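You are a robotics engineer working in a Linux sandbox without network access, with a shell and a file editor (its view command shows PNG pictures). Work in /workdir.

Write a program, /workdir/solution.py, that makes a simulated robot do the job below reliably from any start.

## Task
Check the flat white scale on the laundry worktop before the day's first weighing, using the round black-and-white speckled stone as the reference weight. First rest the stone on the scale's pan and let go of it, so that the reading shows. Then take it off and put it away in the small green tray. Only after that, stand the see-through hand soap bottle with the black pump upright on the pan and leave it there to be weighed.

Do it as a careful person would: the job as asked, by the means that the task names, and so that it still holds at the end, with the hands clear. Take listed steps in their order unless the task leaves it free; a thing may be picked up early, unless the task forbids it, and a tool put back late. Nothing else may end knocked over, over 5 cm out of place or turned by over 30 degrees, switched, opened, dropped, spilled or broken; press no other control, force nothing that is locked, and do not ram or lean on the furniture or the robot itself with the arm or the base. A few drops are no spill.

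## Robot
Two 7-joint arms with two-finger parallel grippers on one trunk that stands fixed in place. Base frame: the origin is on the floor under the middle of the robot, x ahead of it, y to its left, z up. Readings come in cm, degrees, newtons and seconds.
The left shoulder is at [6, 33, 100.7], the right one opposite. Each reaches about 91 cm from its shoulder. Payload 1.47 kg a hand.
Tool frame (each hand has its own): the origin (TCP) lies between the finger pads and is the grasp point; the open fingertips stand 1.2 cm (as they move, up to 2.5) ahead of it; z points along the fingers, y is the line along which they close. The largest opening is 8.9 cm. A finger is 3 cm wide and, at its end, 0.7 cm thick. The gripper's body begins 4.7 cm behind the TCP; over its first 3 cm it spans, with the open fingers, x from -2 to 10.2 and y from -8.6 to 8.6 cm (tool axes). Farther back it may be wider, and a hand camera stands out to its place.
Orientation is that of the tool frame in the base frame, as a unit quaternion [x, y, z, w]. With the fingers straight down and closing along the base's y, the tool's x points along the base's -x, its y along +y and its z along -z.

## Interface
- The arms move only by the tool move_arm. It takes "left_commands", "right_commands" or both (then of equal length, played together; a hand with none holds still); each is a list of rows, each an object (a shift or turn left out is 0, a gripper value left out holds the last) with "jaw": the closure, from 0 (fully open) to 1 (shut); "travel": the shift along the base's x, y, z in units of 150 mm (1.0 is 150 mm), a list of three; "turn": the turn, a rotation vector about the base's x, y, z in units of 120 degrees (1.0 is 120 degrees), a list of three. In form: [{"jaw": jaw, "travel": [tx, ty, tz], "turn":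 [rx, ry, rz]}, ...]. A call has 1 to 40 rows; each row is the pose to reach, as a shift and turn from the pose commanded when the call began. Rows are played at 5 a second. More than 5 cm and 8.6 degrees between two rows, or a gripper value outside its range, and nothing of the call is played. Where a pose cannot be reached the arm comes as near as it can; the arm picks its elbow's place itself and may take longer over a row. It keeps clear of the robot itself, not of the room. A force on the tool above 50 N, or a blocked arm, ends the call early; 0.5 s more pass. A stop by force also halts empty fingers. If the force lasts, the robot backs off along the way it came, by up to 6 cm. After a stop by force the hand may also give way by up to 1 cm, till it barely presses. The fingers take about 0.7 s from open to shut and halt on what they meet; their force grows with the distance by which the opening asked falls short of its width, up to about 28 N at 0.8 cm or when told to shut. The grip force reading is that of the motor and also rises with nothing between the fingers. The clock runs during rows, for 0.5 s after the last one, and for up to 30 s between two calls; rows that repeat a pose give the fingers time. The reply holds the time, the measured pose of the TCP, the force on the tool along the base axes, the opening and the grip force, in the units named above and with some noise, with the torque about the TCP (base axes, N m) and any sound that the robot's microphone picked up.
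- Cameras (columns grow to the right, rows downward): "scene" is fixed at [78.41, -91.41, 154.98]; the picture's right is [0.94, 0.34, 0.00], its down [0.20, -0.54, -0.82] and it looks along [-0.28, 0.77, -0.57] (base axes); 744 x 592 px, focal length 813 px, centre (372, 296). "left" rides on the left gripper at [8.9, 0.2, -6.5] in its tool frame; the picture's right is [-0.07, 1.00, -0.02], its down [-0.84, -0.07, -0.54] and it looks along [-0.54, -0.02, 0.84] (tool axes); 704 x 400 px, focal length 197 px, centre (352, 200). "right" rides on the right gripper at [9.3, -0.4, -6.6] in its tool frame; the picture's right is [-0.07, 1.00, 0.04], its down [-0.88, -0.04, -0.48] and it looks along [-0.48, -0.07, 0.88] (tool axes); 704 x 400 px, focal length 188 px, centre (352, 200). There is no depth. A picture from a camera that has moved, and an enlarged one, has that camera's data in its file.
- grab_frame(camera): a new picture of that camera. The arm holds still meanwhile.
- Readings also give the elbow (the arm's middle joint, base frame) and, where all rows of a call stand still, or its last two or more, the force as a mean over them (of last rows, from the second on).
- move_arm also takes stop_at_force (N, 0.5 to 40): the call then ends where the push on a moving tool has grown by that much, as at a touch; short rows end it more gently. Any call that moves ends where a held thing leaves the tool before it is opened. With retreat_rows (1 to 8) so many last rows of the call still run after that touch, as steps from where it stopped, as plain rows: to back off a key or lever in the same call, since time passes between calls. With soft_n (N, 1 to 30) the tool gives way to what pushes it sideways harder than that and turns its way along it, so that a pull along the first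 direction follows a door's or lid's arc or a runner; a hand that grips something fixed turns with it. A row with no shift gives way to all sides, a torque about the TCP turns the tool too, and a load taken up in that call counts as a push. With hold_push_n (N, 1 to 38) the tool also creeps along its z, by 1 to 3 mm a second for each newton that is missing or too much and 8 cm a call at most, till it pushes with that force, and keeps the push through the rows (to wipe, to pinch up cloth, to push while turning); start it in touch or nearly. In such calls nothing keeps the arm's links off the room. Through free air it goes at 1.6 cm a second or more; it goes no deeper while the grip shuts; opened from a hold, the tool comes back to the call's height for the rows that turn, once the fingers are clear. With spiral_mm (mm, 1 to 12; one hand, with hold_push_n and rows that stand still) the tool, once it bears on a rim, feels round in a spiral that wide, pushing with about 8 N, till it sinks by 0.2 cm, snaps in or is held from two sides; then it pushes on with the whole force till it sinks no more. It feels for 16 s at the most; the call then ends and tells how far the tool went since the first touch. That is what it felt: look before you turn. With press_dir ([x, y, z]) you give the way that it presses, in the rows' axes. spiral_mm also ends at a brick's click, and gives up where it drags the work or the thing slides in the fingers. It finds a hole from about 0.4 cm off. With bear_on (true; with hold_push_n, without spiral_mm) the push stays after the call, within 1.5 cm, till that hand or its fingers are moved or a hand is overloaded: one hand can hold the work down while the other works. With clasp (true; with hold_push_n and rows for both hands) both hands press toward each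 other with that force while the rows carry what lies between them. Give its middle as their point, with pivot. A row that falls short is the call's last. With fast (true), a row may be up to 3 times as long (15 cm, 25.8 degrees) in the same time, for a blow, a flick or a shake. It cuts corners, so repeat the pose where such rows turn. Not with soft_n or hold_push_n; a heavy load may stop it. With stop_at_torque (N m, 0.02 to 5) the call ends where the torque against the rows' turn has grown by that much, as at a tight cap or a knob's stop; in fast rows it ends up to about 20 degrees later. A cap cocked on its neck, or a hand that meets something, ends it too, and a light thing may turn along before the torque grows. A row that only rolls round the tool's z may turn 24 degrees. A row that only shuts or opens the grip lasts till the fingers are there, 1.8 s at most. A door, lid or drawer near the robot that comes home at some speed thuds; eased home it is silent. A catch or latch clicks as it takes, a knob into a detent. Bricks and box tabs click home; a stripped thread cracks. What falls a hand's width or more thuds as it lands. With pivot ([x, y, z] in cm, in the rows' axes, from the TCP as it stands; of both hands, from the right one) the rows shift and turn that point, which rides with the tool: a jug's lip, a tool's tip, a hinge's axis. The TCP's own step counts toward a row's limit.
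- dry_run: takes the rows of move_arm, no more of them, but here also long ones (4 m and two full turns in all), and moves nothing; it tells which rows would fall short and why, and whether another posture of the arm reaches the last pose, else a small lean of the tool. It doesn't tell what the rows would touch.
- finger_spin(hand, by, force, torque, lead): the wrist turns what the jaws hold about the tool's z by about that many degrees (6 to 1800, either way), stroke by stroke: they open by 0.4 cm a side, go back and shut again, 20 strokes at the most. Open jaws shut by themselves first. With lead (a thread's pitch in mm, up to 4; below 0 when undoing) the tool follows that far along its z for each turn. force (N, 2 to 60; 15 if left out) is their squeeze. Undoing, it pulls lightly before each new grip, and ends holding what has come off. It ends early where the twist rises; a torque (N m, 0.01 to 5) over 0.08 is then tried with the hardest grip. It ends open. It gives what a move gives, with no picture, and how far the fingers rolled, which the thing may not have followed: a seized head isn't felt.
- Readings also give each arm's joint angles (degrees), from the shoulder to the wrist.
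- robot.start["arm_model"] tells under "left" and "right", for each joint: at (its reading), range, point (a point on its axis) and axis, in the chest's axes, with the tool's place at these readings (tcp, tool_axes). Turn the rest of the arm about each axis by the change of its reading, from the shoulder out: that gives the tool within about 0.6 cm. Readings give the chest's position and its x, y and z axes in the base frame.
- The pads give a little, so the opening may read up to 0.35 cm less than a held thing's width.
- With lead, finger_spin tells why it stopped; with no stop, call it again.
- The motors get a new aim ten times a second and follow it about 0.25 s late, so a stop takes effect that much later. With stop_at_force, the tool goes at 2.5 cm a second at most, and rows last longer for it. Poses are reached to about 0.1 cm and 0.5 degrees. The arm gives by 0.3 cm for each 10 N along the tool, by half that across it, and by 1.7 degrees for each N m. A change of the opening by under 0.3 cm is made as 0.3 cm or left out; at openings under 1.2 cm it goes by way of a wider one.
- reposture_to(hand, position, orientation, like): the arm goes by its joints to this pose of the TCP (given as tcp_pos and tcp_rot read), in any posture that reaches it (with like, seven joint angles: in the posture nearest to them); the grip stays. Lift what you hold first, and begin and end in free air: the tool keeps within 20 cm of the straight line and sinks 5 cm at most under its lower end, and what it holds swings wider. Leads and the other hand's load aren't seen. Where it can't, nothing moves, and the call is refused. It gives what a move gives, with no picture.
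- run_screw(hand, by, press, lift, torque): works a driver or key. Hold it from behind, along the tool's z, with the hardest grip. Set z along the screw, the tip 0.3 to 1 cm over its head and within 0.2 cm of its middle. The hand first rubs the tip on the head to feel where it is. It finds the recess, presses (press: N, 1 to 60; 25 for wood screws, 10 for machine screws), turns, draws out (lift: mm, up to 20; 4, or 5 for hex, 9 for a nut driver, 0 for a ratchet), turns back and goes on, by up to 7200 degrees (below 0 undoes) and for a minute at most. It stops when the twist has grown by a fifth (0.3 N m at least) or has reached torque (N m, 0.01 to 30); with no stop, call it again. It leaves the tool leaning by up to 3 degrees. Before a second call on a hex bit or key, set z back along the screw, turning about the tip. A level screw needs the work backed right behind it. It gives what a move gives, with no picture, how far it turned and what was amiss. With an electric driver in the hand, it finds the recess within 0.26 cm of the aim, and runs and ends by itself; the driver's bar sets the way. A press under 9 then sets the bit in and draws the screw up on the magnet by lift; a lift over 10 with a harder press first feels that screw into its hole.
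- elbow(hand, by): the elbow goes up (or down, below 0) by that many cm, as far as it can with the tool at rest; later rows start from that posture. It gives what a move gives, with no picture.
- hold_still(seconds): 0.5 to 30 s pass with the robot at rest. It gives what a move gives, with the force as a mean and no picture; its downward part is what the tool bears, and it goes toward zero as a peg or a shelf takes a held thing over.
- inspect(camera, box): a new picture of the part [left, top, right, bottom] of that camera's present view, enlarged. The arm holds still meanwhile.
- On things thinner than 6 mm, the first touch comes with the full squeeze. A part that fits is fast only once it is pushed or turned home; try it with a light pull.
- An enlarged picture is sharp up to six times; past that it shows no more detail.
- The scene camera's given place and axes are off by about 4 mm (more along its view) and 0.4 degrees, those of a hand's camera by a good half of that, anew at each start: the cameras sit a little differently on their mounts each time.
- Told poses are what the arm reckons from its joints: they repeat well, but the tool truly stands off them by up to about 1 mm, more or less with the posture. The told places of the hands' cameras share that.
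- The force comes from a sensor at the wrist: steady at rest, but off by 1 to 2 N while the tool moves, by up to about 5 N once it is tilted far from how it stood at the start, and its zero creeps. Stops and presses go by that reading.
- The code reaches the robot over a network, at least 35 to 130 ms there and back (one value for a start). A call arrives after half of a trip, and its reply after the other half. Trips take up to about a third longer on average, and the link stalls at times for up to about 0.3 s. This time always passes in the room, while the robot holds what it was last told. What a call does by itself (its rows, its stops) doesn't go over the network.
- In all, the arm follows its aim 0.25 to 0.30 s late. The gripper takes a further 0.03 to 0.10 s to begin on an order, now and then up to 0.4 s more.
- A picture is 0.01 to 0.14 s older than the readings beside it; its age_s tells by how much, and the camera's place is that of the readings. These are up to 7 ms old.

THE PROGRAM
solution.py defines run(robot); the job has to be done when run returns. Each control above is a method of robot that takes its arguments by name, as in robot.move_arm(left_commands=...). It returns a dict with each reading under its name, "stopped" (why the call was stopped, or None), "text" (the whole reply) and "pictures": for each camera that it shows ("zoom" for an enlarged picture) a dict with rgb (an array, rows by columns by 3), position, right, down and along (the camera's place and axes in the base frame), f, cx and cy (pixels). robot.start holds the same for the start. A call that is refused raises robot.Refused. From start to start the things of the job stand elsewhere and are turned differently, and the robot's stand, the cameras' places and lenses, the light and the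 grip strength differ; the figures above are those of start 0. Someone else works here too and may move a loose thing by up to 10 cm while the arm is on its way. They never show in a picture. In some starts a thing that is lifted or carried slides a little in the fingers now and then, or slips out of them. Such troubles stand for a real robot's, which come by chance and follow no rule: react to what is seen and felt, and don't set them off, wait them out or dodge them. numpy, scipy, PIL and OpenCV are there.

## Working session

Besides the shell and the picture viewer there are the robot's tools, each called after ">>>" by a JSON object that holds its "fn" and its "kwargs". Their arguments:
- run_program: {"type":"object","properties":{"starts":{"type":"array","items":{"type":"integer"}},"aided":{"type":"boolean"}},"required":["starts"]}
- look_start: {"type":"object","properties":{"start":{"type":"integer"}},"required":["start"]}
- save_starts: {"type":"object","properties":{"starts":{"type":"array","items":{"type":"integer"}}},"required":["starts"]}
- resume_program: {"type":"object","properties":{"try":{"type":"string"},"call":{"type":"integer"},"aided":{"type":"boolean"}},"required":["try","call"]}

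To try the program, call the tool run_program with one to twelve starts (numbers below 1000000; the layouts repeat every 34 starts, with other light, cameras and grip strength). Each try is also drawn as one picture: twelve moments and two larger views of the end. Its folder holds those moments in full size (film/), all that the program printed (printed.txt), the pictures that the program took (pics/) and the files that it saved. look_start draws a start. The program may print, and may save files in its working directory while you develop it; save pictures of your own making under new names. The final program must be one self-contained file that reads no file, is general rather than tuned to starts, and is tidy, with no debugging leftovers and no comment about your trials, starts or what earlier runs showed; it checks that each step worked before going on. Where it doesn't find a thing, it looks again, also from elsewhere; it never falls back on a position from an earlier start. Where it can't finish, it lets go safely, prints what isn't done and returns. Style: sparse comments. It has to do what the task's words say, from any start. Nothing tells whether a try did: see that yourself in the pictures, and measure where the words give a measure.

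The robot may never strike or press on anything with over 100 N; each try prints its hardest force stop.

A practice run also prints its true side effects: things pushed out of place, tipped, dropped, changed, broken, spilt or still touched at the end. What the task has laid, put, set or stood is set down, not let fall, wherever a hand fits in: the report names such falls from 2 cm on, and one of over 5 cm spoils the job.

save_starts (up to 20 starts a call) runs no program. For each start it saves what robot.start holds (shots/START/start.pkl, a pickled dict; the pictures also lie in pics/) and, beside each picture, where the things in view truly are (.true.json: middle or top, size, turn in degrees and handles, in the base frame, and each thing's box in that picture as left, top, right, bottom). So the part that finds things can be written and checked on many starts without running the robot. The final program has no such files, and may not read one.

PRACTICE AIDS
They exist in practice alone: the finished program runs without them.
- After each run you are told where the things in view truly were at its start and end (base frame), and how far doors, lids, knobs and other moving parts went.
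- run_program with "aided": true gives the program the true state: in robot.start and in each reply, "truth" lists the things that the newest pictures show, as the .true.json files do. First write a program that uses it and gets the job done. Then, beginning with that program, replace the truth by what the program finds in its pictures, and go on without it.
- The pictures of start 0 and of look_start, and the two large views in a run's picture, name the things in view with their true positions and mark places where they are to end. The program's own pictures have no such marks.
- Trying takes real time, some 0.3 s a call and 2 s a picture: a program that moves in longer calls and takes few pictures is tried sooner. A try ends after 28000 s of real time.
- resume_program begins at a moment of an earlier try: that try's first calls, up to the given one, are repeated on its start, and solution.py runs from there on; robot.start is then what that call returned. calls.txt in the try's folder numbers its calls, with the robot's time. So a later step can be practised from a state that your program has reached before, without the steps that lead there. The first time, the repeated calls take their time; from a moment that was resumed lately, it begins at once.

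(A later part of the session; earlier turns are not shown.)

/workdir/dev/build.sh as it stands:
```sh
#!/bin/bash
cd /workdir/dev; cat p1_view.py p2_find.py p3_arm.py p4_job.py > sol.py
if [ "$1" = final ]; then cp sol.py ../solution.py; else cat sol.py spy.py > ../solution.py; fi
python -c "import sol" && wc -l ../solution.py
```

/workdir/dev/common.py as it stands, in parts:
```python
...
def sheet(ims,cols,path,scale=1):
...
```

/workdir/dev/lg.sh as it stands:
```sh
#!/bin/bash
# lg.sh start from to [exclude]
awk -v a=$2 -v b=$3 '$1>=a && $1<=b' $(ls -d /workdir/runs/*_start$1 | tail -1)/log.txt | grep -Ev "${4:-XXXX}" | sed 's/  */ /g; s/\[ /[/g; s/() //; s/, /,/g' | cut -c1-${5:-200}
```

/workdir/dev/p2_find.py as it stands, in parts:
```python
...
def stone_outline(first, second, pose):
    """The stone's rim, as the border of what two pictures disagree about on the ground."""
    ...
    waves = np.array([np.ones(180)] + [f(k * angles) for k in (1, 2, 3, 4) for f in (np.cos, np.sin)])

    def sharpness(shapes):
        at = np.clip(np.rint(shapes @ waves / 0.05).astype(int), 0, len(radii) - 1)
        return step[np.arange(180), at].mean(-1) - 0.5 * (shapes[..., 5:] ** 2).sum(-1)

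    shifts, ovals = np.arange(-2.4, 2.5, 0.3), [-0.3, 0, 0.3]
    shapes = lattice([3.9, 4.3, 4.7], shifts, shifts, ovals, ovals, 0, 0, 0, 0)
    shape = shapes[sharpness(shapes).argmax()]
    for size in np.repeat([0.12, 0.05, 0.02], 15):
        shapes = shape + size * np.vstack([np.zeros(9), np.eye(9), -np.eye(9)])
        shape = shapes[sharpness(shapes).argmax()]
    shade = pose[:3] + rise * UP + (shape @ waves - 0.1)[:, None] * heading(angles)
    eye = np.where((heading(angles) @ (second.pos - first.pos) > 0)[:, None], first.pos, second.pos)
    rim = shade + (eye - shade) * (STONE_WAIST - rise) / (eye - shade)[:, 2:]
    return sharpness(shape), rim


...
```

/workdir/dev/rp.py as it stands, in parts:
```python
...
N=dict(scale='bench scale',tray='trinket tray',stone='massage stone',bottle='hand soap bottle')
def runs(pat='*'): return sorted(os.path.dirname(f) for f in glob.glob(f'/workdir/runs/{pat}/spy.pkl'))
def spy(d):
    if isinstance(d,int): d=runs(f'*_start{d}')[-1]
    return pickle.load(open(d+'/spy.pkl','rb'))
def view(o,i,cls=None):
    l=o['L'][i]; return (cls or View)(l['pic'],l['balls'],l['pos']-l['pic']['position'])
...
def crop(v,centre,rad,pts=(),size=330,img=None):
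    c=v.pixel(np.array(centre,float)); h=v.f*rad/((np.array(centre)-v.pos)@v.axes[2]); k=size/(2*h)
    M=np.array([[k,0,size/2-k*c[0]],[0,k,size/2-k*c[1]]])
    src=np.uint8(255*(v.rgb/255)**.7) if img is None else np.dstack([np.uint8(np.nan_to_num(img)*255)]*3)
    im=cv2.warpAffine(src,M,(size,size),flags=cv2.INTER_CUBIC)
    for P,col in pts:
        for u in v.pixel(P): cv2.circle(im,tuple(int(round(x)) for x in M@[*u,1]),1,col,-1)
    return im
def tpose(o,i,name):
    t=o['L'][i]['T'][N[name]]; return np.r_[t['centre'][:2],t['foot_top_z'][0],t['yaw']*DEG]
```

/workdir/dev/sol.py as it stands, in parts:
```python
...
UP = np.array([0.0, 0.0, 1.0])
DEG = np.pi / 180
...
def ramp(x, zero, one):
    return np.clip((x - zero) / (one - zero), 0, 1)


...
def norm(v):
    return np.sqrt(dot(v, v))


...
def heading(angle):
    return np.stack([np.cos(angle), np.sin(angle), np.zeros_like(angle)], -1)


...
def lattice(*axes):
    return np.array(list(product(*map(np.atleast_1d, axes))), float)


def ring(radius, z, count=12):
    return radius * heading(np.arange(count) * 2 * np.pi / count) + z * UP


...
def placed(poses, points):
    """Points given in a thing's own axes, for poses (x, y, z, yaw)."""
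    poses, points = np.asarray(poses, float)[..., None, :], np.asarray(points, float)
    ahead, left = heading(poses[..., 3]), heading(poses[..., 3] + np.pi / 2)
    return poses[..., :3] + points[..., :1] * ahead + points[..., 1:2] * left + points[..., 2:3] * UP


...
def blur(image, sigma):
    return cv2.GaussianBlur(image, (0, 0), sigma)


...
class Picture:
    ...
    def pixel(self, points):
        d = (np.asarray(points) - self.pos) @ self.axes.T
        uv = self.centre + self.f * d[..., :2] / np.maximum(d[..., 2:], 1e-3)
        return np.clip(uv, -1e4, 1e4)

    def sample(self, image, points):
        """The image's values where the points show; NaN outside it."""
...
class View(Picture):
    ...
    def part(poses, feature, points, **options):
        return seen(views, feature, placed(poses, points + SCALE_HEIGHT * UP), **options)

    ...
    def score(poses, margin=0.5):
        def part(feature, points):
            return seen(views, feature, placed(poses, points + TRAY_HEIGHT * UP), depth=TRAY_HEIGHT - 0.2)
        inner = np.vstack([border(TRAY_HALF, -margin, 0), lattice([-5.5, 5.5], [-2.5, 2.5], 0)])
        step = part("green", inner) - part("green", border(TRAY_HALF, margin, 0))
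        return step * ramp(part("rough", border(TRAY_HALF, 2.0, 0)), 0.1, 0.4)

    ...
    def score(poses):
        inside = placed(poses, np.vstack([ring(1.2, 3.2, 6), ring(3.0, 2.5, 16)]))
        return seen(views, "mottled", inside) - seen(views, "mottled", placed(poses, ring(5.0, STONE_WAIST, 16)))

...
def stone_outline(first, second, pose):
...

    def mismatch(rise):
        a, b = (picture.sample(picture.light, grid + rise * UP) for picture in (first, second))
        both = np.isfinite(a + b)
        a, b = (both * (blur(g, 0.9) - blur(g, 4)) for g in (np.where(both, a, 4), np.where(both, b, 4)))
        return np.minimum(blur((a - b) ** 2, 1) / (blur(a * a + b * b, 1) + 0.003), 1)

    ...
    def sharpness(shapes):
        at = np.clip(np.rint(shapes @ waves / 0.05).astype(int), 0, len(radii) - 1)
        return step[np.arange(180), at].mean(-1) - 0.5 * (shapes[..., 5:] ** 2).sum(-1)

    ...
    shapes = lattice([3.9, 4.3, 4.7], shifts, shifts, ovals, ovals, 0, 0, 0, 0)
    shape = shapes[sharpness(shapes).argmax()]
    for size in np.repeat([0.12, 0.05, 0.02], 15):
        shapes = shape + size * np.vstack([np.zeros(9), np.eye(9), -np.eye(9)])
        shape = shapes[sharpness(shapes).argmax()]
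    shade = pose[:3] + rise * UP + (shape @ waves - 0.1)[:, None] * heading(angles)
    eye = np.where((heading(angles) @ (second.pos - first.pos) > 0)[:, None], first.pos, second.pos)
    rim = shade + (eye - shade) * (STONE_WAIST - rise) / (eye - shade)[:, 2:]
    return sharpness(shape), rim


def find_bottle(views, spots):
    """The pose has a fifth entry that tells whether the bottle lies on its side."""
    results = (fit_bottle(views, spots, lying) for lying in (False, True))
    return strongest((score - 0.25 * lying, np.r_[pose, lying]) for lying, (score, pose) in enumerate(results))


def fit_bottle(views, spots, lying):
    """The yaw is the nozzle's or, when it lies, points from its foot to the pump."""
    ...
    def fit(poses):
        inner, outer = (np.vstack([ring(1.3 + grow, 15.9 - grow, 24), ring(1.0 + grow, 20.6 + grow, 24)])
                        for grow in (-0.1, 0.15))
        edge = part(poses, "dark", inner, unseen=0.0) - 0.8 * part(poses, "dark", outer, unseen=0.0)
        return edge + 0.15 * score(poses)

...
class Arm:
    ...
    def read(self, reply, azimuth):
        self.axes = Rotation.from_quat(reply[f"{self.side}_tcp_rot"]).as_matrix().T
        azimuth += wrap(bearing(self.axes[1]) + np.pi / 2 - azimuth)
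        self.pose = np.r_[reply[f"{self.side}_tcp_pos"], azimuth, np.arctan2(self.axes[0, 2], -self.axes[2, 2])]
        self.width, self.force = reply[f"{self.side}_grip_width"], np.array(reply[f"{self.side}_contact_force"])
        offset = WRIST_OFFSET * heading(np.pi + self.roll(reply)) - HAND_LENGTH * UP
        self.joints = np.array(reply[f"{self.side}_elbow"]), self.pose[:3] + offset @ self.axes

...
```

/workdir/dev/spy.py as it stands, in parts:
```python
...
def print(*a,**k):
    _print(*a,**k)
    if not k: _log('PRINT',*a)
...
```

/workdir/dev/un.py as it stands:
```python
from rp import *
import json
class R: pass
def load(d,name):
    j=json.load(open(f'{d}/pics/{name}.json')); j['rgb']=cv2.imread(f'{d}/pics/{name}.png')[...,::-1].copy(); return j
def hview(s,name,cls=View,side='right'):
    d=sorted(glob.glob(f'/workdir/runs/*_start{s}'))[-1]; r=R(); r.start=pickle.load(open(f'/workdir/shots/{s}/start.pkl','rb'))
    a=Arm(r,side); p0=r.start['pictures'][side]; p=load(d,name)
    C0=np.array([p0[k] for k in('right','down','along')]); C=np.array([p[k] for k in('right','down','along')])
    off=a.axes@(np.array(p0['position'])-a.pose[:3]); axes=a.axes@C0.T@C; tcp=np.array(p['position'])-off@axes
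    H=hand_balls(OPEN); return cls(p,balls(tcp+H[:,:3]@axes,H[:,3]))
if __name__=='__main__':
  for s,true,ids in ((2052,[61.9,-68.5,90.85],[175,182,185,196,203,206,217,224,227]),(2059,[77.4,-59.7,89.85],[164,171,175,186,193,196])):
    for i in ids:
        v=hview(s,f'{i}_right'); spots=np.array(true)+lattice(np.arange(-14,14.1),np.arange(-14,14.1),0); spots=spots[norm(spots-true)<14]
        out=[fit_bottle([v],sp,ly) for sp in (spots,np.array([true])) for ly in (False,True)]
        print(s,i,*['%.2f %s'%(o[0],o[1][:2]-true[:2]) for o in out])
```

```bash
cd /workdir/dev && cp final_v1.py ../solution.py; ./lg.sh 2052 195 270 'scale|tray|stone|route' 170
```

```text
198.1 move r 6 [45.3 -63.3 112.7] F [0.1,0.4,0.1] w 8.71 q [-1 -34 -35 143 9 9 -33] 
199.1 find bottle [40] 0.78 [61.9 -68.5 91.1 352. 0. ] err [-0.01,-0.04,0.15]
199.1 GRASP [61.9 -68.5 103.5 -10. 62. ] w 6.10 h 12.40 o 8.9 rate [0.3]
202.5 move r 6 [53.2 -67. 108.1] F [-0.5,0.1,-0.5] w 8.71 q [43 -32 -74 132 15 0 -51] 
204.1 move r 5 [53.2 -67. 108.2] F [-0.1,0.3,0.0] w 8.71 q [42 -32 -74 132 15 0 -51] 
205.2 find bottle [42] 0.50 [61.7 -68.4 91.1 336. 0. ] err [-0.24,0.07,0.15]
207.8 move r 8 [56.4 -67.5 106.2] F [0.2,0.3,0.0] w 8.71 q [56 -32 -85 129 16 -3 -52] 
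208.9 find bottle [43] 0.43 [62. -68.4 91.1 336. 0. ] err [0.06,0.05,0.15]
212.5 move r 13 [62. -68.5 103.4] F [0.2,0.4,0.0] w 8.71 q [79 -34 -104 119 15 -7 -53] 
214.5 move r 5 [62. -68.4 103.4] F [0.3,0.7,0.1] w 6.44 q [79 -34 -104 120 15 -7 -53] 
216.3 TRUE hand soap bottle [61.9,-68.6,101.6] -142.0 0 [92.4,110.7]
216.3 move r 6 [61.9 -68.5 105. ] F [0.1,0.0,-3.4] w 6.44 q [77 -32 -102 119 16 -4 -52] 
234.2 TRUE hand soap bottle [66.6,-31.2,103.5] -148.0 1 [94.3,112.7]
234.2 move r 40 [66.6 -31.2 107.1] F [0.1,0.6,-3.4] w 6.44 q [91 26 -84 127 46 -7 -12] 
235.2 TRUE hand soap bottle [66.6,-30.4,103.4] -150.0 0 [94.2,112.6]
235.2 move r 1 [66.5 -30.4 107. ] F [0.4,0.3,-3.6] w 6.44 q [91 31 -85 127 48 -5 -9] 
240.5 TRUE hand soap bottle [66.6,-30.3,101.9] -150.0 0 [92.7,111.1]
240.5 move r 13 [66.6 -30.3 105.5] F [0.2,0.2,-2.4] w 6.44 q [89 30 -81 127 48 -7 -9] stopped in row 9 (right hand): the force on the tool changed by as much as was asked
242.5 move r 5 [66.6 -30.3 105.4] F [0.2,-0.1,-0.3] w 8.89 q [89 30 -81 127 48 -8 -9] 
244.7 move r 8 [58. -27.6 108. ] F [0.5,0.4,0.5] w 8.89 q [120 42 -107 140 54 1 -8] 
247.0 move r 6 [51.3 -22.4 114.5] F [-0.4,-0.2,0.0] w 8.89 q [124 71 -121 134 42 40 14] 
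248.1 find bottle [48] 0.63 [66.5 -30.3 92.9 264. 0. ] err [-0.13,-0.03,0.15]
251.4 move r 6 [47.3 -24.5 114.2] F [0.0,-0.3,0.0] w 8.89 q [123 55 -132 122 33 69 8] 
255.1 PRINT Done.
255.1 cpu 29.815776483
```

```bash
cd /workdir/dev && cat > o_.py <<'E'
from un import *
rng=np.random.default_rng(0)
o=spy(2052); print([ (np.array(l['pos'])-l['pic']['position']).round(2) for l in o['L'][42:44]])
for s,true,ids in ((2052,[61.9,-68.5,91.1],[185,206]),(2059,[77.4,-59.7,89.95],[175])):
    for i in ids:
      v=hview(s,f'{i}_right'); p0=v.pos.copy()
      for k in range(8):
        v.pos=p0+rng.normal(size=3)*.2
        spots=np.array(true)+lattice(np.arange(-14,14.1),np.arange(-14,14.1),0)+np.r_[rng.uniform(-.5,.5,2),rng.normal()*.15]; spots=spots[norm(spots-true)<14]
        out=[find_bottle([v],sp) for sp in (spots,spots[[norm(spots-true).argmin()]])]
        print(s,i,(v.pos-p0-(spots[0,2]-true[2])*UP).round(2),*['%.2f %s %d'%(o[0],o[1][:2]-true[:2],o[1][4]) for o in out])
E
python o_.py
```

```text
[array([ 0.1, -0. , -0. ]), array([ 0.1, -0. , -0. ])]
2052 185 [ 0.  -0.   0.1] 0.42 [-0.2  0. ] 0 0.42 [-0.2  0. ] 0
2052 185 [ 0.3  0.2 -0.1] 0.43 [0.2 0.3] 0 0.43 [0.2 0.3] 0
2052 185 [-0.5 -0.  -0.2] 0.44 [-0.6  0.1] 0 0.44 [-0.6  0.1] 0
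2052 185 [ 0.1  0.2 -0.1] 0.42 [-0.   0.2] 0 0.42 [-0.   0.2] 0
2052 185 [ 0.2  0.  -0.2] 0.42 [ 1.9 -1.1] 0 0.42 [ 1.9 -1.1] 0
2052 185 [-0.2 -0.  -0.1] 0.42 [ 1.7 -1.2] 0 0.42 [ 1.7 -1.2] 0
2052 185 [-0.1 -0.  -0.1] 0.42 [ 1.8 -1.3] 0 0.42 [ 1.8 -1.3] 0
2052 185 [ 0.3  0.2 -0.2] 0.44 [ 1.9 -1. ] 0 0.44 [ 1.9 -1. ] 0Traceback (most recent call last):
  File "/workdir/dev/o_.py", line 6, in <module>
    v=hview(s,f'{i}_right'); p0=v.pos.copy()
  File "/workdir/dev/un.py", line 8, in hview
    a=Arm(r,side); p0=r.start['pictures'][side]; p=load(d,name)
                                                   ~~~~^^^^^^^^
  File "/workdir/dev/un.py", line 5, in load
    j=json.load(open(f'{d}/pics/{name}.json')); j['rgb']=cv2.imread(f'{d}/pics/{name}.png')[...,::-1].copy(); return j
                ~~~~^^^^^^^^^^^^^^^^^^^^^^^^^
FileNotFoundError: [Errno 2] No such file or directory: '/workdir/runs/041_start2052/pics/206_right.json'
```

```bash
cd /workdir/dev && sed -i "s#_start{s}'))\[-1\]#_start{s}'))[0]#" un.py && cat > o_.py <<'E'
from un import *
ims=[]
for s,true,ids in ((2052,[61.9,-68.5,91.1],[185,206]),(2059,[77.4,-59.7,89.95],[175])):
    for i in ids:
      v=hview(s,f'{i}_right')
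      for dz in (0,.15,.3):
        t=np.array(true)+dz*UP
        sc,p=fit_bottle([v],t[None],False); print(s,i,dz,sc,p[:2]-t[:2])
        P=placed(p,np.vstack([ring(1.3,15.9,24),ring(1,20.6,24)]))
        ims.append(crop(v,t+17*UP,4,[(P,(255,0,0))]))
      ims.append(crop(v,t+17*UP,4,img=v.dark))
sheet(ims,4,'a.png',1)
E
python o_.py
```

```text
2052 185 0 0.42520557839441864 [0.  0.1]
2052 185 0.15 0.4337476389547606 [-0.   0.1]
2052 185 0.3 0.433450446755435 [-0.2  0.2]
2052 206 0 0.4318531359828025 [0.  0.1]
2052 206 0.15 0.43306296264133637 [-0.2  0.1]
2052 206 0.3 0.4268321863847745 [-0.1  0.1]
2059 175 0 0.5370790373533965 [ 0.2 -0.1]
2059 175 0.15 0.5437359146773815 [1.9 0.3]
2059 175 0.3 0.5436836957931519 [1.8 0.2]
```

View /workdir/dev/a.png

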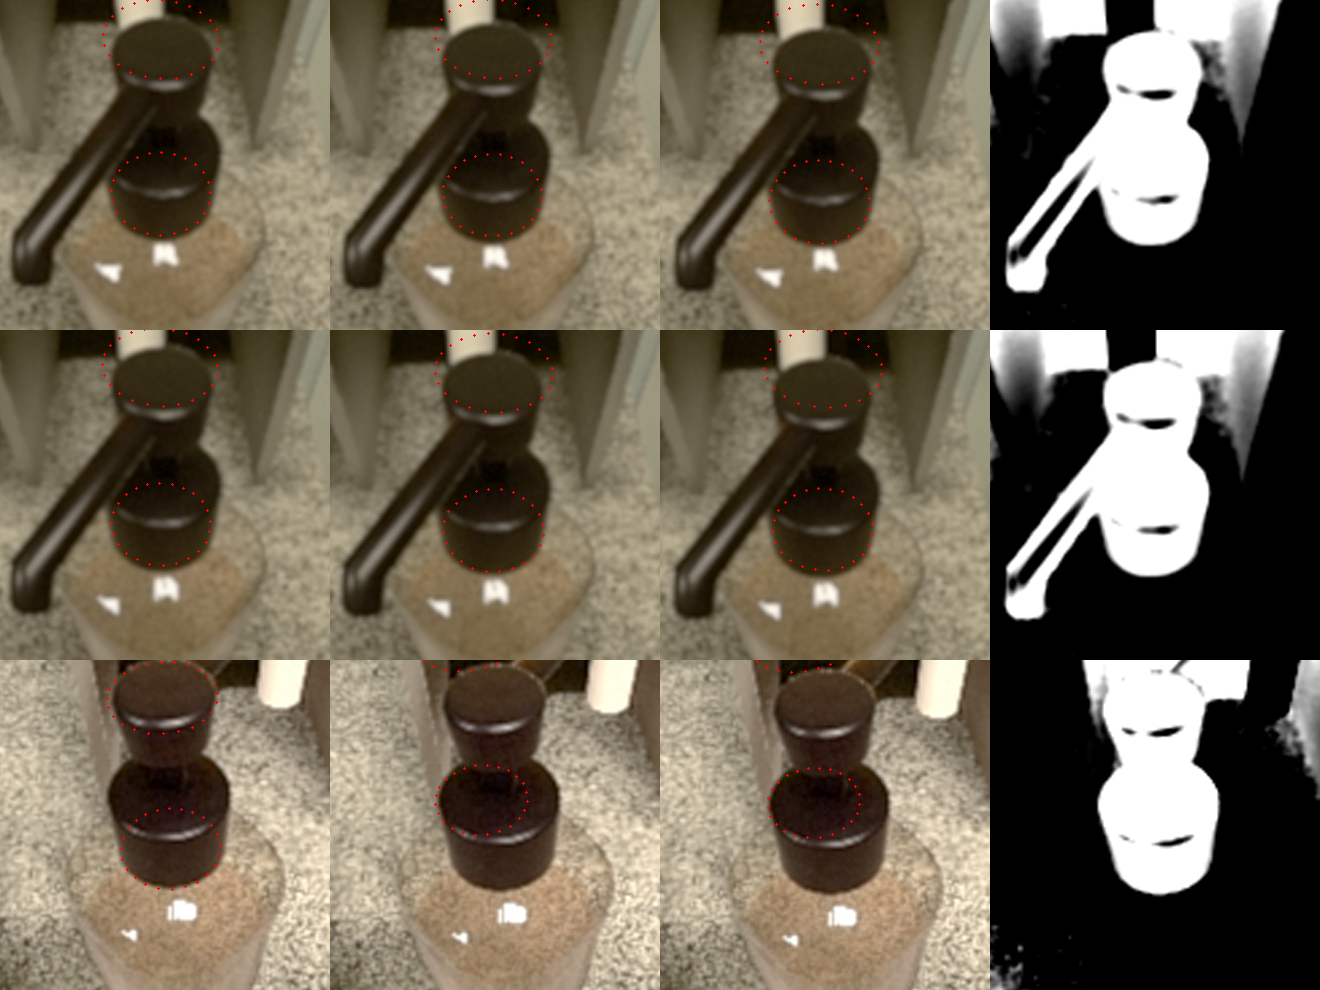

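```bash
cd /workdir/dev && cat > t_fit.py <<'E'
from un import *
import sol,re,inspect
src=inspect.getsource(sol.fit_bottle)
old='return edge + 0.15 * score(poses)'
assert old in src
V={'old':old,
 'a':old+' - 0.1 * part(poses, "dark", lattice(0, 0, [11, 12, 13]), unseen=0.0)',
 'b':old+' - 0.2 * part(poses, "dark", lattice(0, 0, [11, 12, 13]), unseen=0.0)',
 'c':old+' - 0.1 * part(poses, "dark", lattice(0, 0, [12, 12.5, 13]), unseen=0.0)',
 'd':old+' - 0.1 * part(poses, "dark", lattice(0, 0, [12, 13, 13.5]), unseen=0.0)'}
Fn={}
for k,v in V.items():
    g=dict(vars(sol)); exec(src.replace(old,v),g); Fn[k]=g['fit_bottle']
def cases():
    for s,true,ids in ((2052,[61.9,-68.5,90.95],[175,182,185,203,206,227]),(2059,[77.4,-59.7,89.95],[164,171,175,193,196])):
        for i in ids: yield f'{s}/{i}',hview(s,f'{i}_right'),np.array(true)
    for d in runs()[-48:]:
        try: o=spy(d)
        except Exception as e: continue
        done=set()
        for f in o['F']:
            if f[0]!='bottle' or len(f[1])!=1 or f[1][0] in done: continue
            i=f[1][0]; done.add(i); L=o['L'][i]; t=L['T'].get(N['bottle'])
            if L['pic']['f']>400 or not t or t['tilt']>5: continue
            p=tpose(o,i,'bottle')[:3]
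            if norm(L['pos']-p)>45 or abs(p[2]-f[5][2])>.6: continue
            yield f'{os.path.basename(d)}/{i}',view(o,i),p
E=[];names=[]
for n,v,p in cases():
    e=[[norm(Fn[k]([v],(p+dz*UP+[.3,-.2,0])[None],False)[1][:2]-p[:2]) for dz in (-.25,0,.3)] for k in Fn]
    E.append(e); names.append(n)
    if np.max(e)>1: print(n,np.round(e,1).tolist(),flush=True)
E=np.array(E); print(len(E),list(Fn),(E>1).sum((0,2)),(E.mean((0,2))*100).round(1))
E
timeout 560 python t_fit.py | tail -40
```

```text
022_start12/22 [[2.8, 2.8, 2.8], [2.8, 2.8, 2.8], [2.8, 2.8, 2.8], [2.8, 2.8, 2.8], [2.8, 2.8, 2.8]]
022_start5/27 [[2.8, 2.8, 2.8], [2.8, 2.8, 2.8], [2.8, 2.8, 2.8], [2.8, 2.8, 2.8], [2.8, 2.8, 2.8]]
022_start8/17 [[2.8, 2.8, 2.8], [2.8, 2.8, 2.8], [2.8, 2.8, 2.8], [2.8, 2.8, 2.8], [2.8, 2.8, 2.8]]
022_start8/19 [[2.8, 2.8, 2.8], [2.8, 2.8, 2.8], [2.8, 2.8, 2.8], [2.8, 2.8, 2.8], [2.8, 2.8, 2.8]]
022_start8/22 [[2.8, 2.8, 2.8], [2.8, 2.8, 2.8], [2.8, 2.8, 2.8], [2.8, 2.8, 2.8], [2.8, 2.8, 2.8]]
022_start8/28 [[2.8, 2.8, 2.8], [2.8, 2.8, 2.8], [2.8, 2.8, 2.8], [2.8, 2.8, 2.8], [2.8, 2.8, 2.8]]
022_start9/16 [[2.8, 2.8, 2.8], [2.8, 2.8, 2.8], [2.8, 2.8, 2.8], [2.8, 2.8, 2.8], [2.8, 2.8, 2.8]]
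022_start9/27 [[2.8, 2.8, 2.8], [2.8, 2.8, 2.8], [2.8, 2.8, 2.8], [2.8, 2.8, 2.8], [2.8, 2.8, 2.8]]
023_start15/17 [[2.8, 2.8, 2.8], [2.8, 2.8, 2.8], [2.8, 2.8, 2.8], [2.8, 2.8, 2.8], [2.8, 2.8, 2.8]]
023_start15/19 [[2.1, 2.4, 3.0], [2.1, 2.4, 3.0], [2.1, 2.4, 3.0], [2.1, 2.4, 3.0], [2.1, 2.4, 3.0]]
023_start15/22 [[2.1, 2.1, 2.6], [2.1, 2.1, 2.6], [2.1, 2.1, 2.6], [2.1, 2.1, 2.6], [2.1, 2.1, 2.6]]
023_start15/28 [[2.8, 2.8, 2.8], [2.8, 2.8, 2.8], [2.8, 2.8, 2.8], [2.8, 2.8, 2.8], [2.8, 2.8, 2.8]]
023_start17/16 [[2.8, 2.8, 2.8], [2.8, 2.8, 2.8], [2.8, 2.8, 2.8], [2.8, 2.8, 2.8], [2.8, 2.8, 2.8]]
023_start17/27 [[2.8, 2.8, 2.8], [2.8, 2.8, 2.8], [2.8, 2.8, 2.8], [2.8, 2.8, 2.8], [2.8, 2.8, 2.8]]
023_start17/29 [[2.8, 2.8, 2.8], [2.8, 2.8, 2.8], [2.8, 2.8, 2.8], [2.8, 2.8, 2.8], [2.8, 2.8, 2.8]]
024_start18/14 [[1.4, 0.7, 2.1], [1.4, 0.7, 2.1], [1.4, 0.7, 2.1], [1.4, 0.7, 2.1], [1.4, 0.7, 2.1]]
024_start18/23 [[1.4, 1.6, 0.1], [1.4, 1.6, 0.1], [1.4, 1.6, 0.1], [1.4, 1.6, 0.1], [1.4, 1.6, 0.1]]
025_start13/17 [[2.8, 2.8, 2.8], [2.8, 2.8, 2.8], [2.8, 2.8, 2.8], [2.8, 2.8, 2.8], [2.8, 2.8, 2.8]]
025_start13/22 [[2.8, 2.8, 2.8], [2.8, 2.8, 2.8], [2.8, 2.8, 2.8], [2.8, 2.8, 2.8], [2.8, 2.8, 2.8]]
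025_start13/28 [[2.8, 2.8, 2.8], [2.8, 2.8, 2.8], [2.8, 2.8, 2.8], [2.8, 2.8, 2.8], [2.8, 2.8, 2.8]]
025_start14/17 [[2.8, 2.8, 2.8], [2.8, 2.8, 2.8], [2.8, 2.8, 2.8], [2.8, 2.8, 2.8], [2.8, 2.8, 2.8]]
025_start14/26 [[2.8, 2.8, 2.8], [2.8, 2.8, 2.8], [2.8, 2.8, 2.8], [2.8, 2.8, 2.8], [2.8, 2.8, 2.8]]
025_start16/16 [[2.8, 2.8, 2.8], [2.8, 2.8, 2.8], [2.8, 2.8, 2.8], [2.8, 2.8, 2.8], [2.8, 2.8, 2.8]]
025_start16/18 [[0.4, 0.4, 1.2], [0.4, 0.4, 1.2], [0.4, 0.4, 1.2], [0.4, 0.4, 1.2], [0.4, 0.4, 1.2]]
025_start16/21 [[2.8, 2.8, 2.8], [2.8, 2.8, 2.8], [2.8, 2.8, 2.8], [2.8, 2.8, 2.8], [2.8, 2.8, 2.8]]
025_start16/27 [[2.8, 2.8, 2.8], [2.8, 2.8, 2.8], [2.8, 2.8, 2.8], [2.8, 2.8, 2.8], [2.8, 2.8, 2.8]]
025_start16/29 [[2.8, 2.8, 2.8], [2.8, 2.8, 2.8], [2.8, 2.8, 2.8], [2.8, 2.8, 2.8], [2.8, 2.8, 2.8]]
025_start16/33 [[2.8, 2.8, 2.8], [2.8, 2.8, 2.8], [2.8, 2.8, 2.8], [2.8, 2.8, 2.8], [2.8, 2.8, 2.8]]
025_start16/35 [[1.2, 0.4, 1.0], [1.2, 0.4, 1.0], [1.2, 0.4, 1.0], [1.2, 0.4, 1.0], [1.2, 0.4, 1.0]]
025_start19/25 [[2.8, 2.8, 2.8], [2.8, 2.8, 2.8], [2.8, 2.8, 2.8], [2.8, 2.8, 2.8], [2.8, 2.8, 2.8]]
025_start19/36 [[0.3, 0.1, 1.3], [0.3, 0.1, 0.2], [0.3, 0.1, 0.2], [0.3, 0.1, 0.2], [0.3, 0.1, 0.2]]
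025_start20/17 [[2.8, 2.8, 2.8], [2.8, 2.8, 2.8], [2.8, 2.8, 2.8], [2.8, 2.8, 2.8], [2.8, 2.8, 2.8]]
025_start20/19 [[2.8, 2.8, 2.8], [2.8, 2.8, 2.8], [2.8, 2.8, 2.8], [2.8, 2.8, 2.8], [2.8, 2.8, 2.8]]
025_start39/16 [[2.8, 2.8, 2.8], [2.8, 2.8, 2.8], [2.8, 2.8, 2.8], [2.8, 2.8, 2.8], [2.8, 2.8, 2.8]]
025_start39/18 [[1.4, 2.0, 1.1], [1.4, 2.0, 1.1], [1.4, 2.0, 1.1], [1.4, 2.0, 1.1], [1.4, 2.0, 1.1]]
025_start39/21 [[0.9, 1.3, 1.1], [0.9, 1.3, 1.1], [0.9, 1.3, 1.1], [0.9, 1.3, 1.1], [0.9, 1.3, 1.1]]
025_start39/27 [[2.8, 2.8, 2.8], [2.8, 2.8, 2.8], [2.8, 2.8, 2.8], [2.8, 2.8, 2.8], [2.8, 2.8, 2.8]]
025_start39/57 [[1.0, 1.6, 1.6], [1.0, 1.6, 1.6], [1.0, 1.6, 1.6], [1.0, 1.6, 1.6], [1.0, 1.6, 1.6]]
036_start1024/52 [[0.4, 5.9, 0.4], [0.4, 5.9, 0.4], [0.4, 2.3, 0.4], [0.4, 5.9, 0.4], [0.4, 5.9, 0.4]]
262 ['old', 'a', 'b', 'c', 'd'] [114 113 114 113 112] [59.1 58.9 58.8 58.9 58.9]
```

```bash
cd /workdir/dev && sed -i "s#            if norm(L\['pos'\]-p)>45 or#            ax=np.array(L['pic']['along']); dd=unit(p+12*UP-L['pos'])\n            if f[4]<.35 or ax@dd<.8 or norm(L['pos']-p)>45 or#; s#runs()\[-48:\]#runs()[-70:]#" t_fit.py && timeout 570 python t_fit.py | tail -30
```

```text
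013_start1/38 [[0.6, 0.9, 1.2], [0.6, 0.9, 1.2], [0.6, 0.9, 1.2], [0.6, 0.9, 1.2], [0.6, 0.9, 1.2]]
013_start1/40 [[0.5, 0.7, 1.0], [0.5, 0.7, 1.0], [0.5, 0.7, 1.0], [0.5, 0.7, 1.0], [0.5, 0.7, 1.0]]
014_start3/57 [[0.0, 0.1, 0.2], [0.0, 0.1, 0.2], [0.0, 0.1, 1.5], [0.0, 0.1, 1.5], [0.0, 0.1, 1.5]]
022_start11/40 [[0.1, 0.3, 0.6], [0.0, 0.3, 0.6], [2.1, 0.3, 0.9], [0.0, 0.3, 0.6], [0.0, 0.3, 0.7]]
025_start19/36 [[0.3, 0.1, 1.3], [0.3, 0.1, 0.2], [0.3, 0.1, 0.2], [0.3, 0.1, 0.2], [0.3, 0.1, 0.2]]
036_start1024/52 [[0.4, 5.9, 0.4], [0.4, 5.9, 0.4], [0.4, 2.3, 0.4], [0.4, 5.9, 0.4], [0.4, 5.9, 0.4]]
289 ['old', 'a', 'b', 'c', 'd'] [4 3 5 4 4] [25.2 24.9 25.  25.1 25.1]
```

```bash
cd /workdir/dev && cat > o_.py <<'E'
exec(open('t_fit.py').read().split('def cases')[0])
rng=np.random.default_rng(0)
for s,true,ids in ((2052,[61.9,-68.5,91.1],[185,206,227]),(2059,[77.4,-59.7,90.05],[175,196])):
    for i in ids:
      v=hview(s,f'{i}_right'); E=[]
      for k in range(20):
        p=np.array(true)+np.r_[rng.uniform(-.5,.5,2),rng.uniform(-.2,.35)]
        E.append([norm(Fn[k]([v],p[None],False)[1][:2]-true[:2]) for k in Fn])
      print(s,i,(np.array(E)>1).sum(0))
E
python o_.py
```

```text
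2052 185 [5 0 0 0 0]
2052 206 [1 0 0 0 0]
2052 227 [2 0 0 0 0]
2059 175 [8 0 0 0 0]
2059 196 [6 0 0 0 0]
```

```bash
cd /workdir/dev && cat > e_.py <<'E'
s=open('p2_find.py').read()
a='''        return edge + 0.15 * score(poses)
'''
b='''        return edge + 0.15 * score(poses) - 0.1 * part(poses, "dark", lattice(0, 0, [11, 12, 13]), unseen=0.0)
'''
assert s.count(a)==1
open('p2_find.py','w').write(s.replace(a,b))
E
python e_.py && ./build.sh final && cat > o_.py <<'E'
from un import *
d='../runs/039_start2053'; ims=[]
for ids in ((43,47),(71,75)):
    P=[Picture(load(d,'%03d_zoom'%i)) for i in ids]
    v,rim=stone_outline(*P,np.array([28.6,-49.9,89.1,0])); w=np.ptp(rim@heading(np.arange(18)*10*DEG).T,axis=0); print(v,w.min(),w.max(),(rim.max(0)+rim.min(0))/2)
    im=P[0].rgb.astype(np.uint8).copy(); cv2.polylines(im,[P[0].pixel(rim).astype(np.int32)],True,(255,0,0),1); ims.append(cv2.resize(im,(704,400)))
ims+=[load(d,n)['rgb'] for n in ('056_right','084_right')]
ims+=[load('../runs/039_start2055',n)['rgb'] for n in ('185_right','208_right')]
sheet(ims,2,'a.png',.9)
E
python o_.py
```

```text
1168 ../solution.py
0.6177035356521606 7.044929404754441 8.686489939417172 [ 28.2 -49.7  91.3]
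0.6620459161758423 7.029430517526571 7.5504601620409275 [ 28.8 -49.3  91.3]
```

View /workdir/dev/a.png

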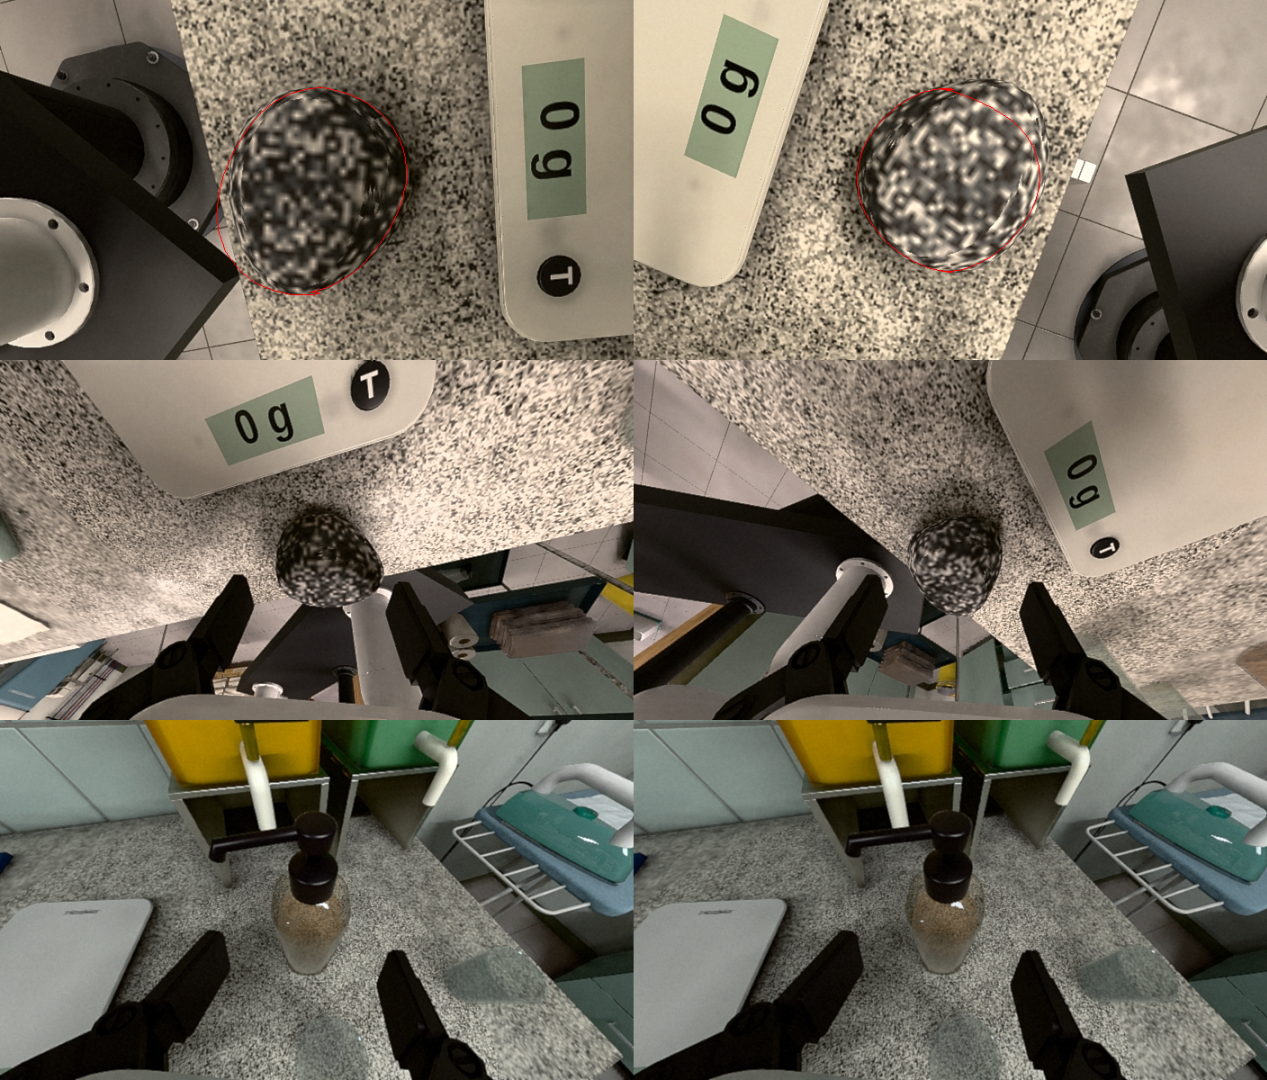

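```bash
cd /workdir/dev && cat > o_.py <<'E'
from un import *
import sol,inspect
src=inspect.getsource(sol.stone_outline).replace('return sharpness(shape), rim','return locals()')
g=dict(vars(sol)); exec(src,g); so=g['stone_outline']
C=[([Picture(load('../runs/039_start2053','%03d_zoom'%i)) for i in ids],np.array([28.6,-49.9,89.1,0])) for ids in ((43,47),(71,75))]
o=spy(1024); f=[f for f in o['F'] if f[0]=='rim'][0]; C.append(([view(o,i,Picture) for i in f[1]],f[2]))
ims=[]
for P,p in C:
    l=so(*P,p); m=ramp(blur(l['mismatch'](l['rise']),2.5),.3,.65); im=np.dstack([np.uint8(m*255)]*3)
    pts=((l['shape']@l['waves'])[:,None]*heading(l['angles'])[:,1::-1]+9)/.05
    cv2.polylines(im,[pts.astype(np.int32)],True,(255,0,0),1); ims.append(im); print(l['rise'])
    for q in P:
        a=np.nan_to_num(q.sample(q.rgb.mean(2),l['grid']+l['rise']*UP)); a=np.dstack([np.uint8(a)]*3); cv2.polylines(a,[pts.astype(np.int32)],True,(255,0,0),1); ims.append(a)
sheet(ims,3,'a.png',1)
E
python o_.py
```

```text
-5.551115123125783e-16
-0.12000000000000044
0.05999999999999939
```

View /workdir/dev/a.png

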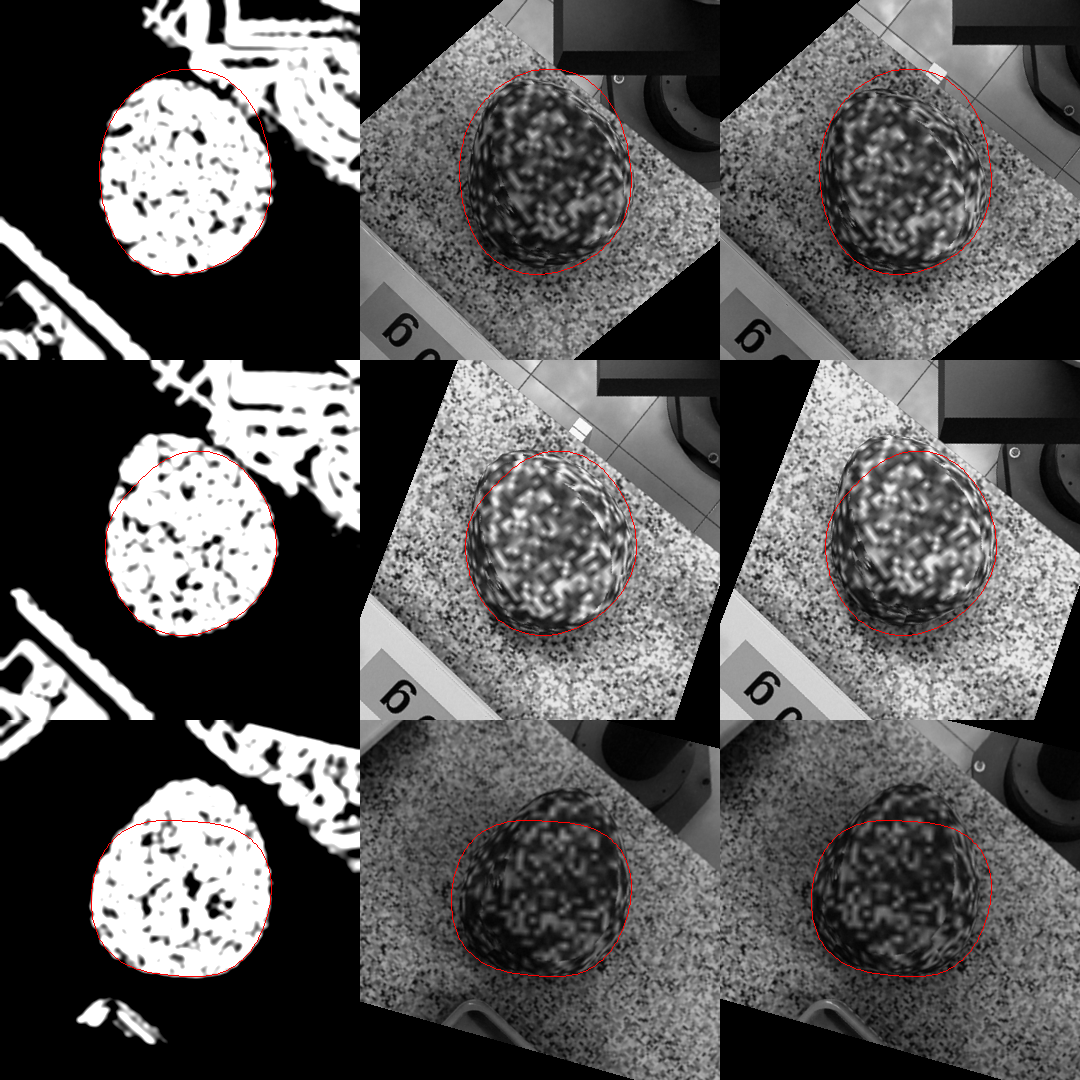

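```bash
cd /workdir/dev && cat > t_rim.py <<'E'
from un import *
import sol,inspect
src=inspect.getsource(sol.stone_outline).replace('return sharpness(shape), rim','return locals()')
g=dict(vars(sol)); exec(src,g); so=g['stone_outline']
def cases():
    for ids in ((43,47),(71,75)): yield '2053',[Picture(load('../runs/039_start2053','%03d_zoom'%i)) for i in ids],np.array([28.6,-49.9,89.1,0])
    for d in runs()[-45:]:
        o=spy(d)
        for f in o['F']:
            if f[0]=='rim': yield os.path.basename(d),[view(o,i,Picture) for i in f[1]],f[2]
def polish(sh,shape):
    for size in np.repeat([0.12, 0.05, 0.02], 15):
        shapes = shape + size * np.vstack([np.zeros(9), np.eye(9), -np.eye(9)])
        shape = shapes[sh(shapes).argmax()]
    return shape
shifts, ovals = np.arange(-2.4, 2.5, 0.3), [-0.3, 0, 0.3]
S0 = lattice([3.9, 4.3, 4.7], shifts, shifts, ovals, ovals, 0, 0, 0, 0)
M=lattice(*[[0,-1,1]]*9); M7=lattice(*[[0,-1,1]]*7,0,0)
def A(sh,M=M7,sizes=(.3,.2,.2,.1,.1)):
    shape=S0[sh(S0).argmax()]
    for size in sizes:
        s=shape+size*M; shape=s[sh(s).argmax()]
    return polish(sh,shape)
def B(sh):
    shape=S0[sh(S0).argmax()]
    return max((polish(sh,shape+d) for d in lattice(0,0,0,0,0,ovals,ovals,0,0)),key=sh)
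def C(sh):
    c=[]
    for d in lattice(0,0,0,0,0,[-.2,0,.2],[-.2,0,.2],0,0):
        s=S0+d; c.append(polish(sh,s[sh(s).argmax()]))
    return max(c,key=sh)
E=[]
for n,P,p in cases():
    l=so(*P,p); sh=l['sharpness']; e=[sh(l['shape'])]+[sh(f(sh)) for f in (A,B,C)]; E.append(e)
    if np.ptp(e)>.03: print(n,np.round(e,2).tolist(),flush=True)
E=np.array(E); print(len(E),(E.max(1)[:,None]-E>.03).sum(0),(E.mean(0)*100),E.min(0)*100)
for f in (A,B,C): t=time.time(); f(sh); print(time.time()-t)
E
timeout 570 python t_rim.py | tail -30
```

```text
2053 [0.62, 0.79, 0.79, 0.79]
2053 [0.66, 0.8, 0.66, 0.8]
024_start18 [0.75, 0.82, 0.75, 0.82]
026_start22 [0.75, 0.82, 0.75, 0.82]
029_start37 [0.71, 0.8, 0.74, 0.8]
036_start1024 [0.65, 0.81, 0.66, 0.81]
036_start1024 [0.79, 0.82, 0.82, 0.82]
036_start1044 [0.75, 0.82, 0.82, 0.82]
84 [8 0 5 0] [81.2 82.2 81.7 82.3] [61.8 67.2 66.2 67.7]
0.020867347717285156
0.0231478214263916
0.08735489845275879
```

```bash
cd /workdir/dev && cat > e_.py <<'E'
s=open('p2_find.py').read()
a='''    shape = shapes[sharpness(shapes).argmax()]
    for size in np.repeat([0.12, 0.05, 0.02], 15):
        shapes = shape + size * np.vstack([np.zeros(9), np.eye(9), -np.eye(9)])
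'''
b='''    shape, moves = shapes[sharpness(shapes).argmax()], lattice(*[[0, -1, 1]] * 9)
    for size in np.repeat([0.3, 0.2, 0.1, 0.05, 0.02], 2):
        shapes = shape + size * moves
'''
assert s.count(a)==1
open('p2_find.py','w').write(s.replace(a,b))
E
python e_.py && ./build.sh final && timeout 560 python t_rim.py | tail; awk 'length>120' ../solution.py
```

```text
1168 ../solution.py
2053 [0.8, 0.8, 0.66, 0.8]
024_start18 [0.82, 0.82, 0.75, 0.82]
026_start22 [0.83, 0.82, 0.75, 0.82]
029_start37 [0.8, 0.8, 0.74, 0.8]
036_start1024 [0.81, 0.81, 0.66, 0.81]
84 [0 0 5 0] [82.4 82.2 81.7 82.3] [67.8 67.2 66.2 67.7]
0.018503904342651367
0.02175617218017578
0.07816743850708008
```

>>> {"fn": "run_program", "kwargs": {"starts": [2087]}}

```text
start 2087: the program ran to its end; ended at 254 s after 190 calls; force stops 0; side effects: none; picture: runs/042_start2087/film.png
truly, at the start (base frame, cm): massage stone middle [28.6, -49.9, 91.3], turned -142.0 degrees; bench scale pan top [43.9, -63.0, 90.9], turned -134.0 degrees; trinket tray middle [62.0, -37.3, 89.9], turned 5.0 degrees; hand soap bottle middle [22.1, -89.7, 98.2], turned -62.0 degrees; hand soap pump middle [21.5, -90.3, 109.1], slid to -0.0 (shut 0.0, open 1.1); refill beaker middle [18.0, -68.0, 92.8], turned -7.0 degrees; refill beaker middle [9.3, -85.9, 92.8], turned 51.0 degrees; shower gel canister tap middle [24.8, -100.2, 110.5], turned to 0.0 degrees (shut 0.0, open 90.0); shampoo canister tap middle [37.4, -84.6, 110.5], turned to 0.0 degrees (shut 0.0, open 90.0); bench scale tare button middle [32.5, -59.8, 91.0], slid to -0.0 (shut 0.0, open 0.2)
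truly, at the end (base frame, cm): massage stone middle [62.0, -37.9, 91.7], turned 125.0 degrees; bench scale pan top [43.9, -63.0, 90.9], turned -134.0 degrees; trinket tray middle [62.0, -37.3, 89.9], turned 5.0 degrees; hand soap bottle middle [43.6, -63.3, 100.0], turned -51.0 degrees; hand soap pump middle [43.0, -64.1, 110.9], slid to -0.0 (shut 0.0, open 1.1); bench scale tare button middle [32.5, -59.8, 91.0], slid to -0.0 (shut 0.0, open 0.2); bench scale middle [42.6, -61.7, 90.0], turned -134.0 degrees; refill beaker middle [18.0, -68.0, 92.8], turned -7.0 degrees; shampoo canister tap middle [37.4, -84.6, 110.5], turned to 0.0 degrees (shut 0.0, open 90.0); laundry unit third top drawer middle [61.4, -38.6, 73.9], slid to 0.0 (shut 0.0, open 39.0)
truly, parts that move: hand soap pump slides from 0 (shut) to 11 (open) mm: -0 at the start, -0 to -0 on the way, -0 at the end; shower gel canister tap turns from 0 (shut) to 90 (open) degrees: 0 at the start, 0 to 0 on the way, 0 at the end; shampoo canister tap turns from 0 (shut) to 90 (open) degrees: 0 at the start, 0 to 0 on the way, 0 at the end; bench scale tare button slides from 0 (shut) to 2 (open) mm: -0 at the start, -0 to -0 on the way, -0 at the end; laundry unit third top drawer slides from 0 (shut) to 390 (open) mm: 0 at the start, 0 to 0 on the way, 0 at the end; laundry unit third third drawer slides from 0 (shut) to 390 (open) mm: 0 at the start, 0 to 0 on the way, 0 at the end
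Done.
```

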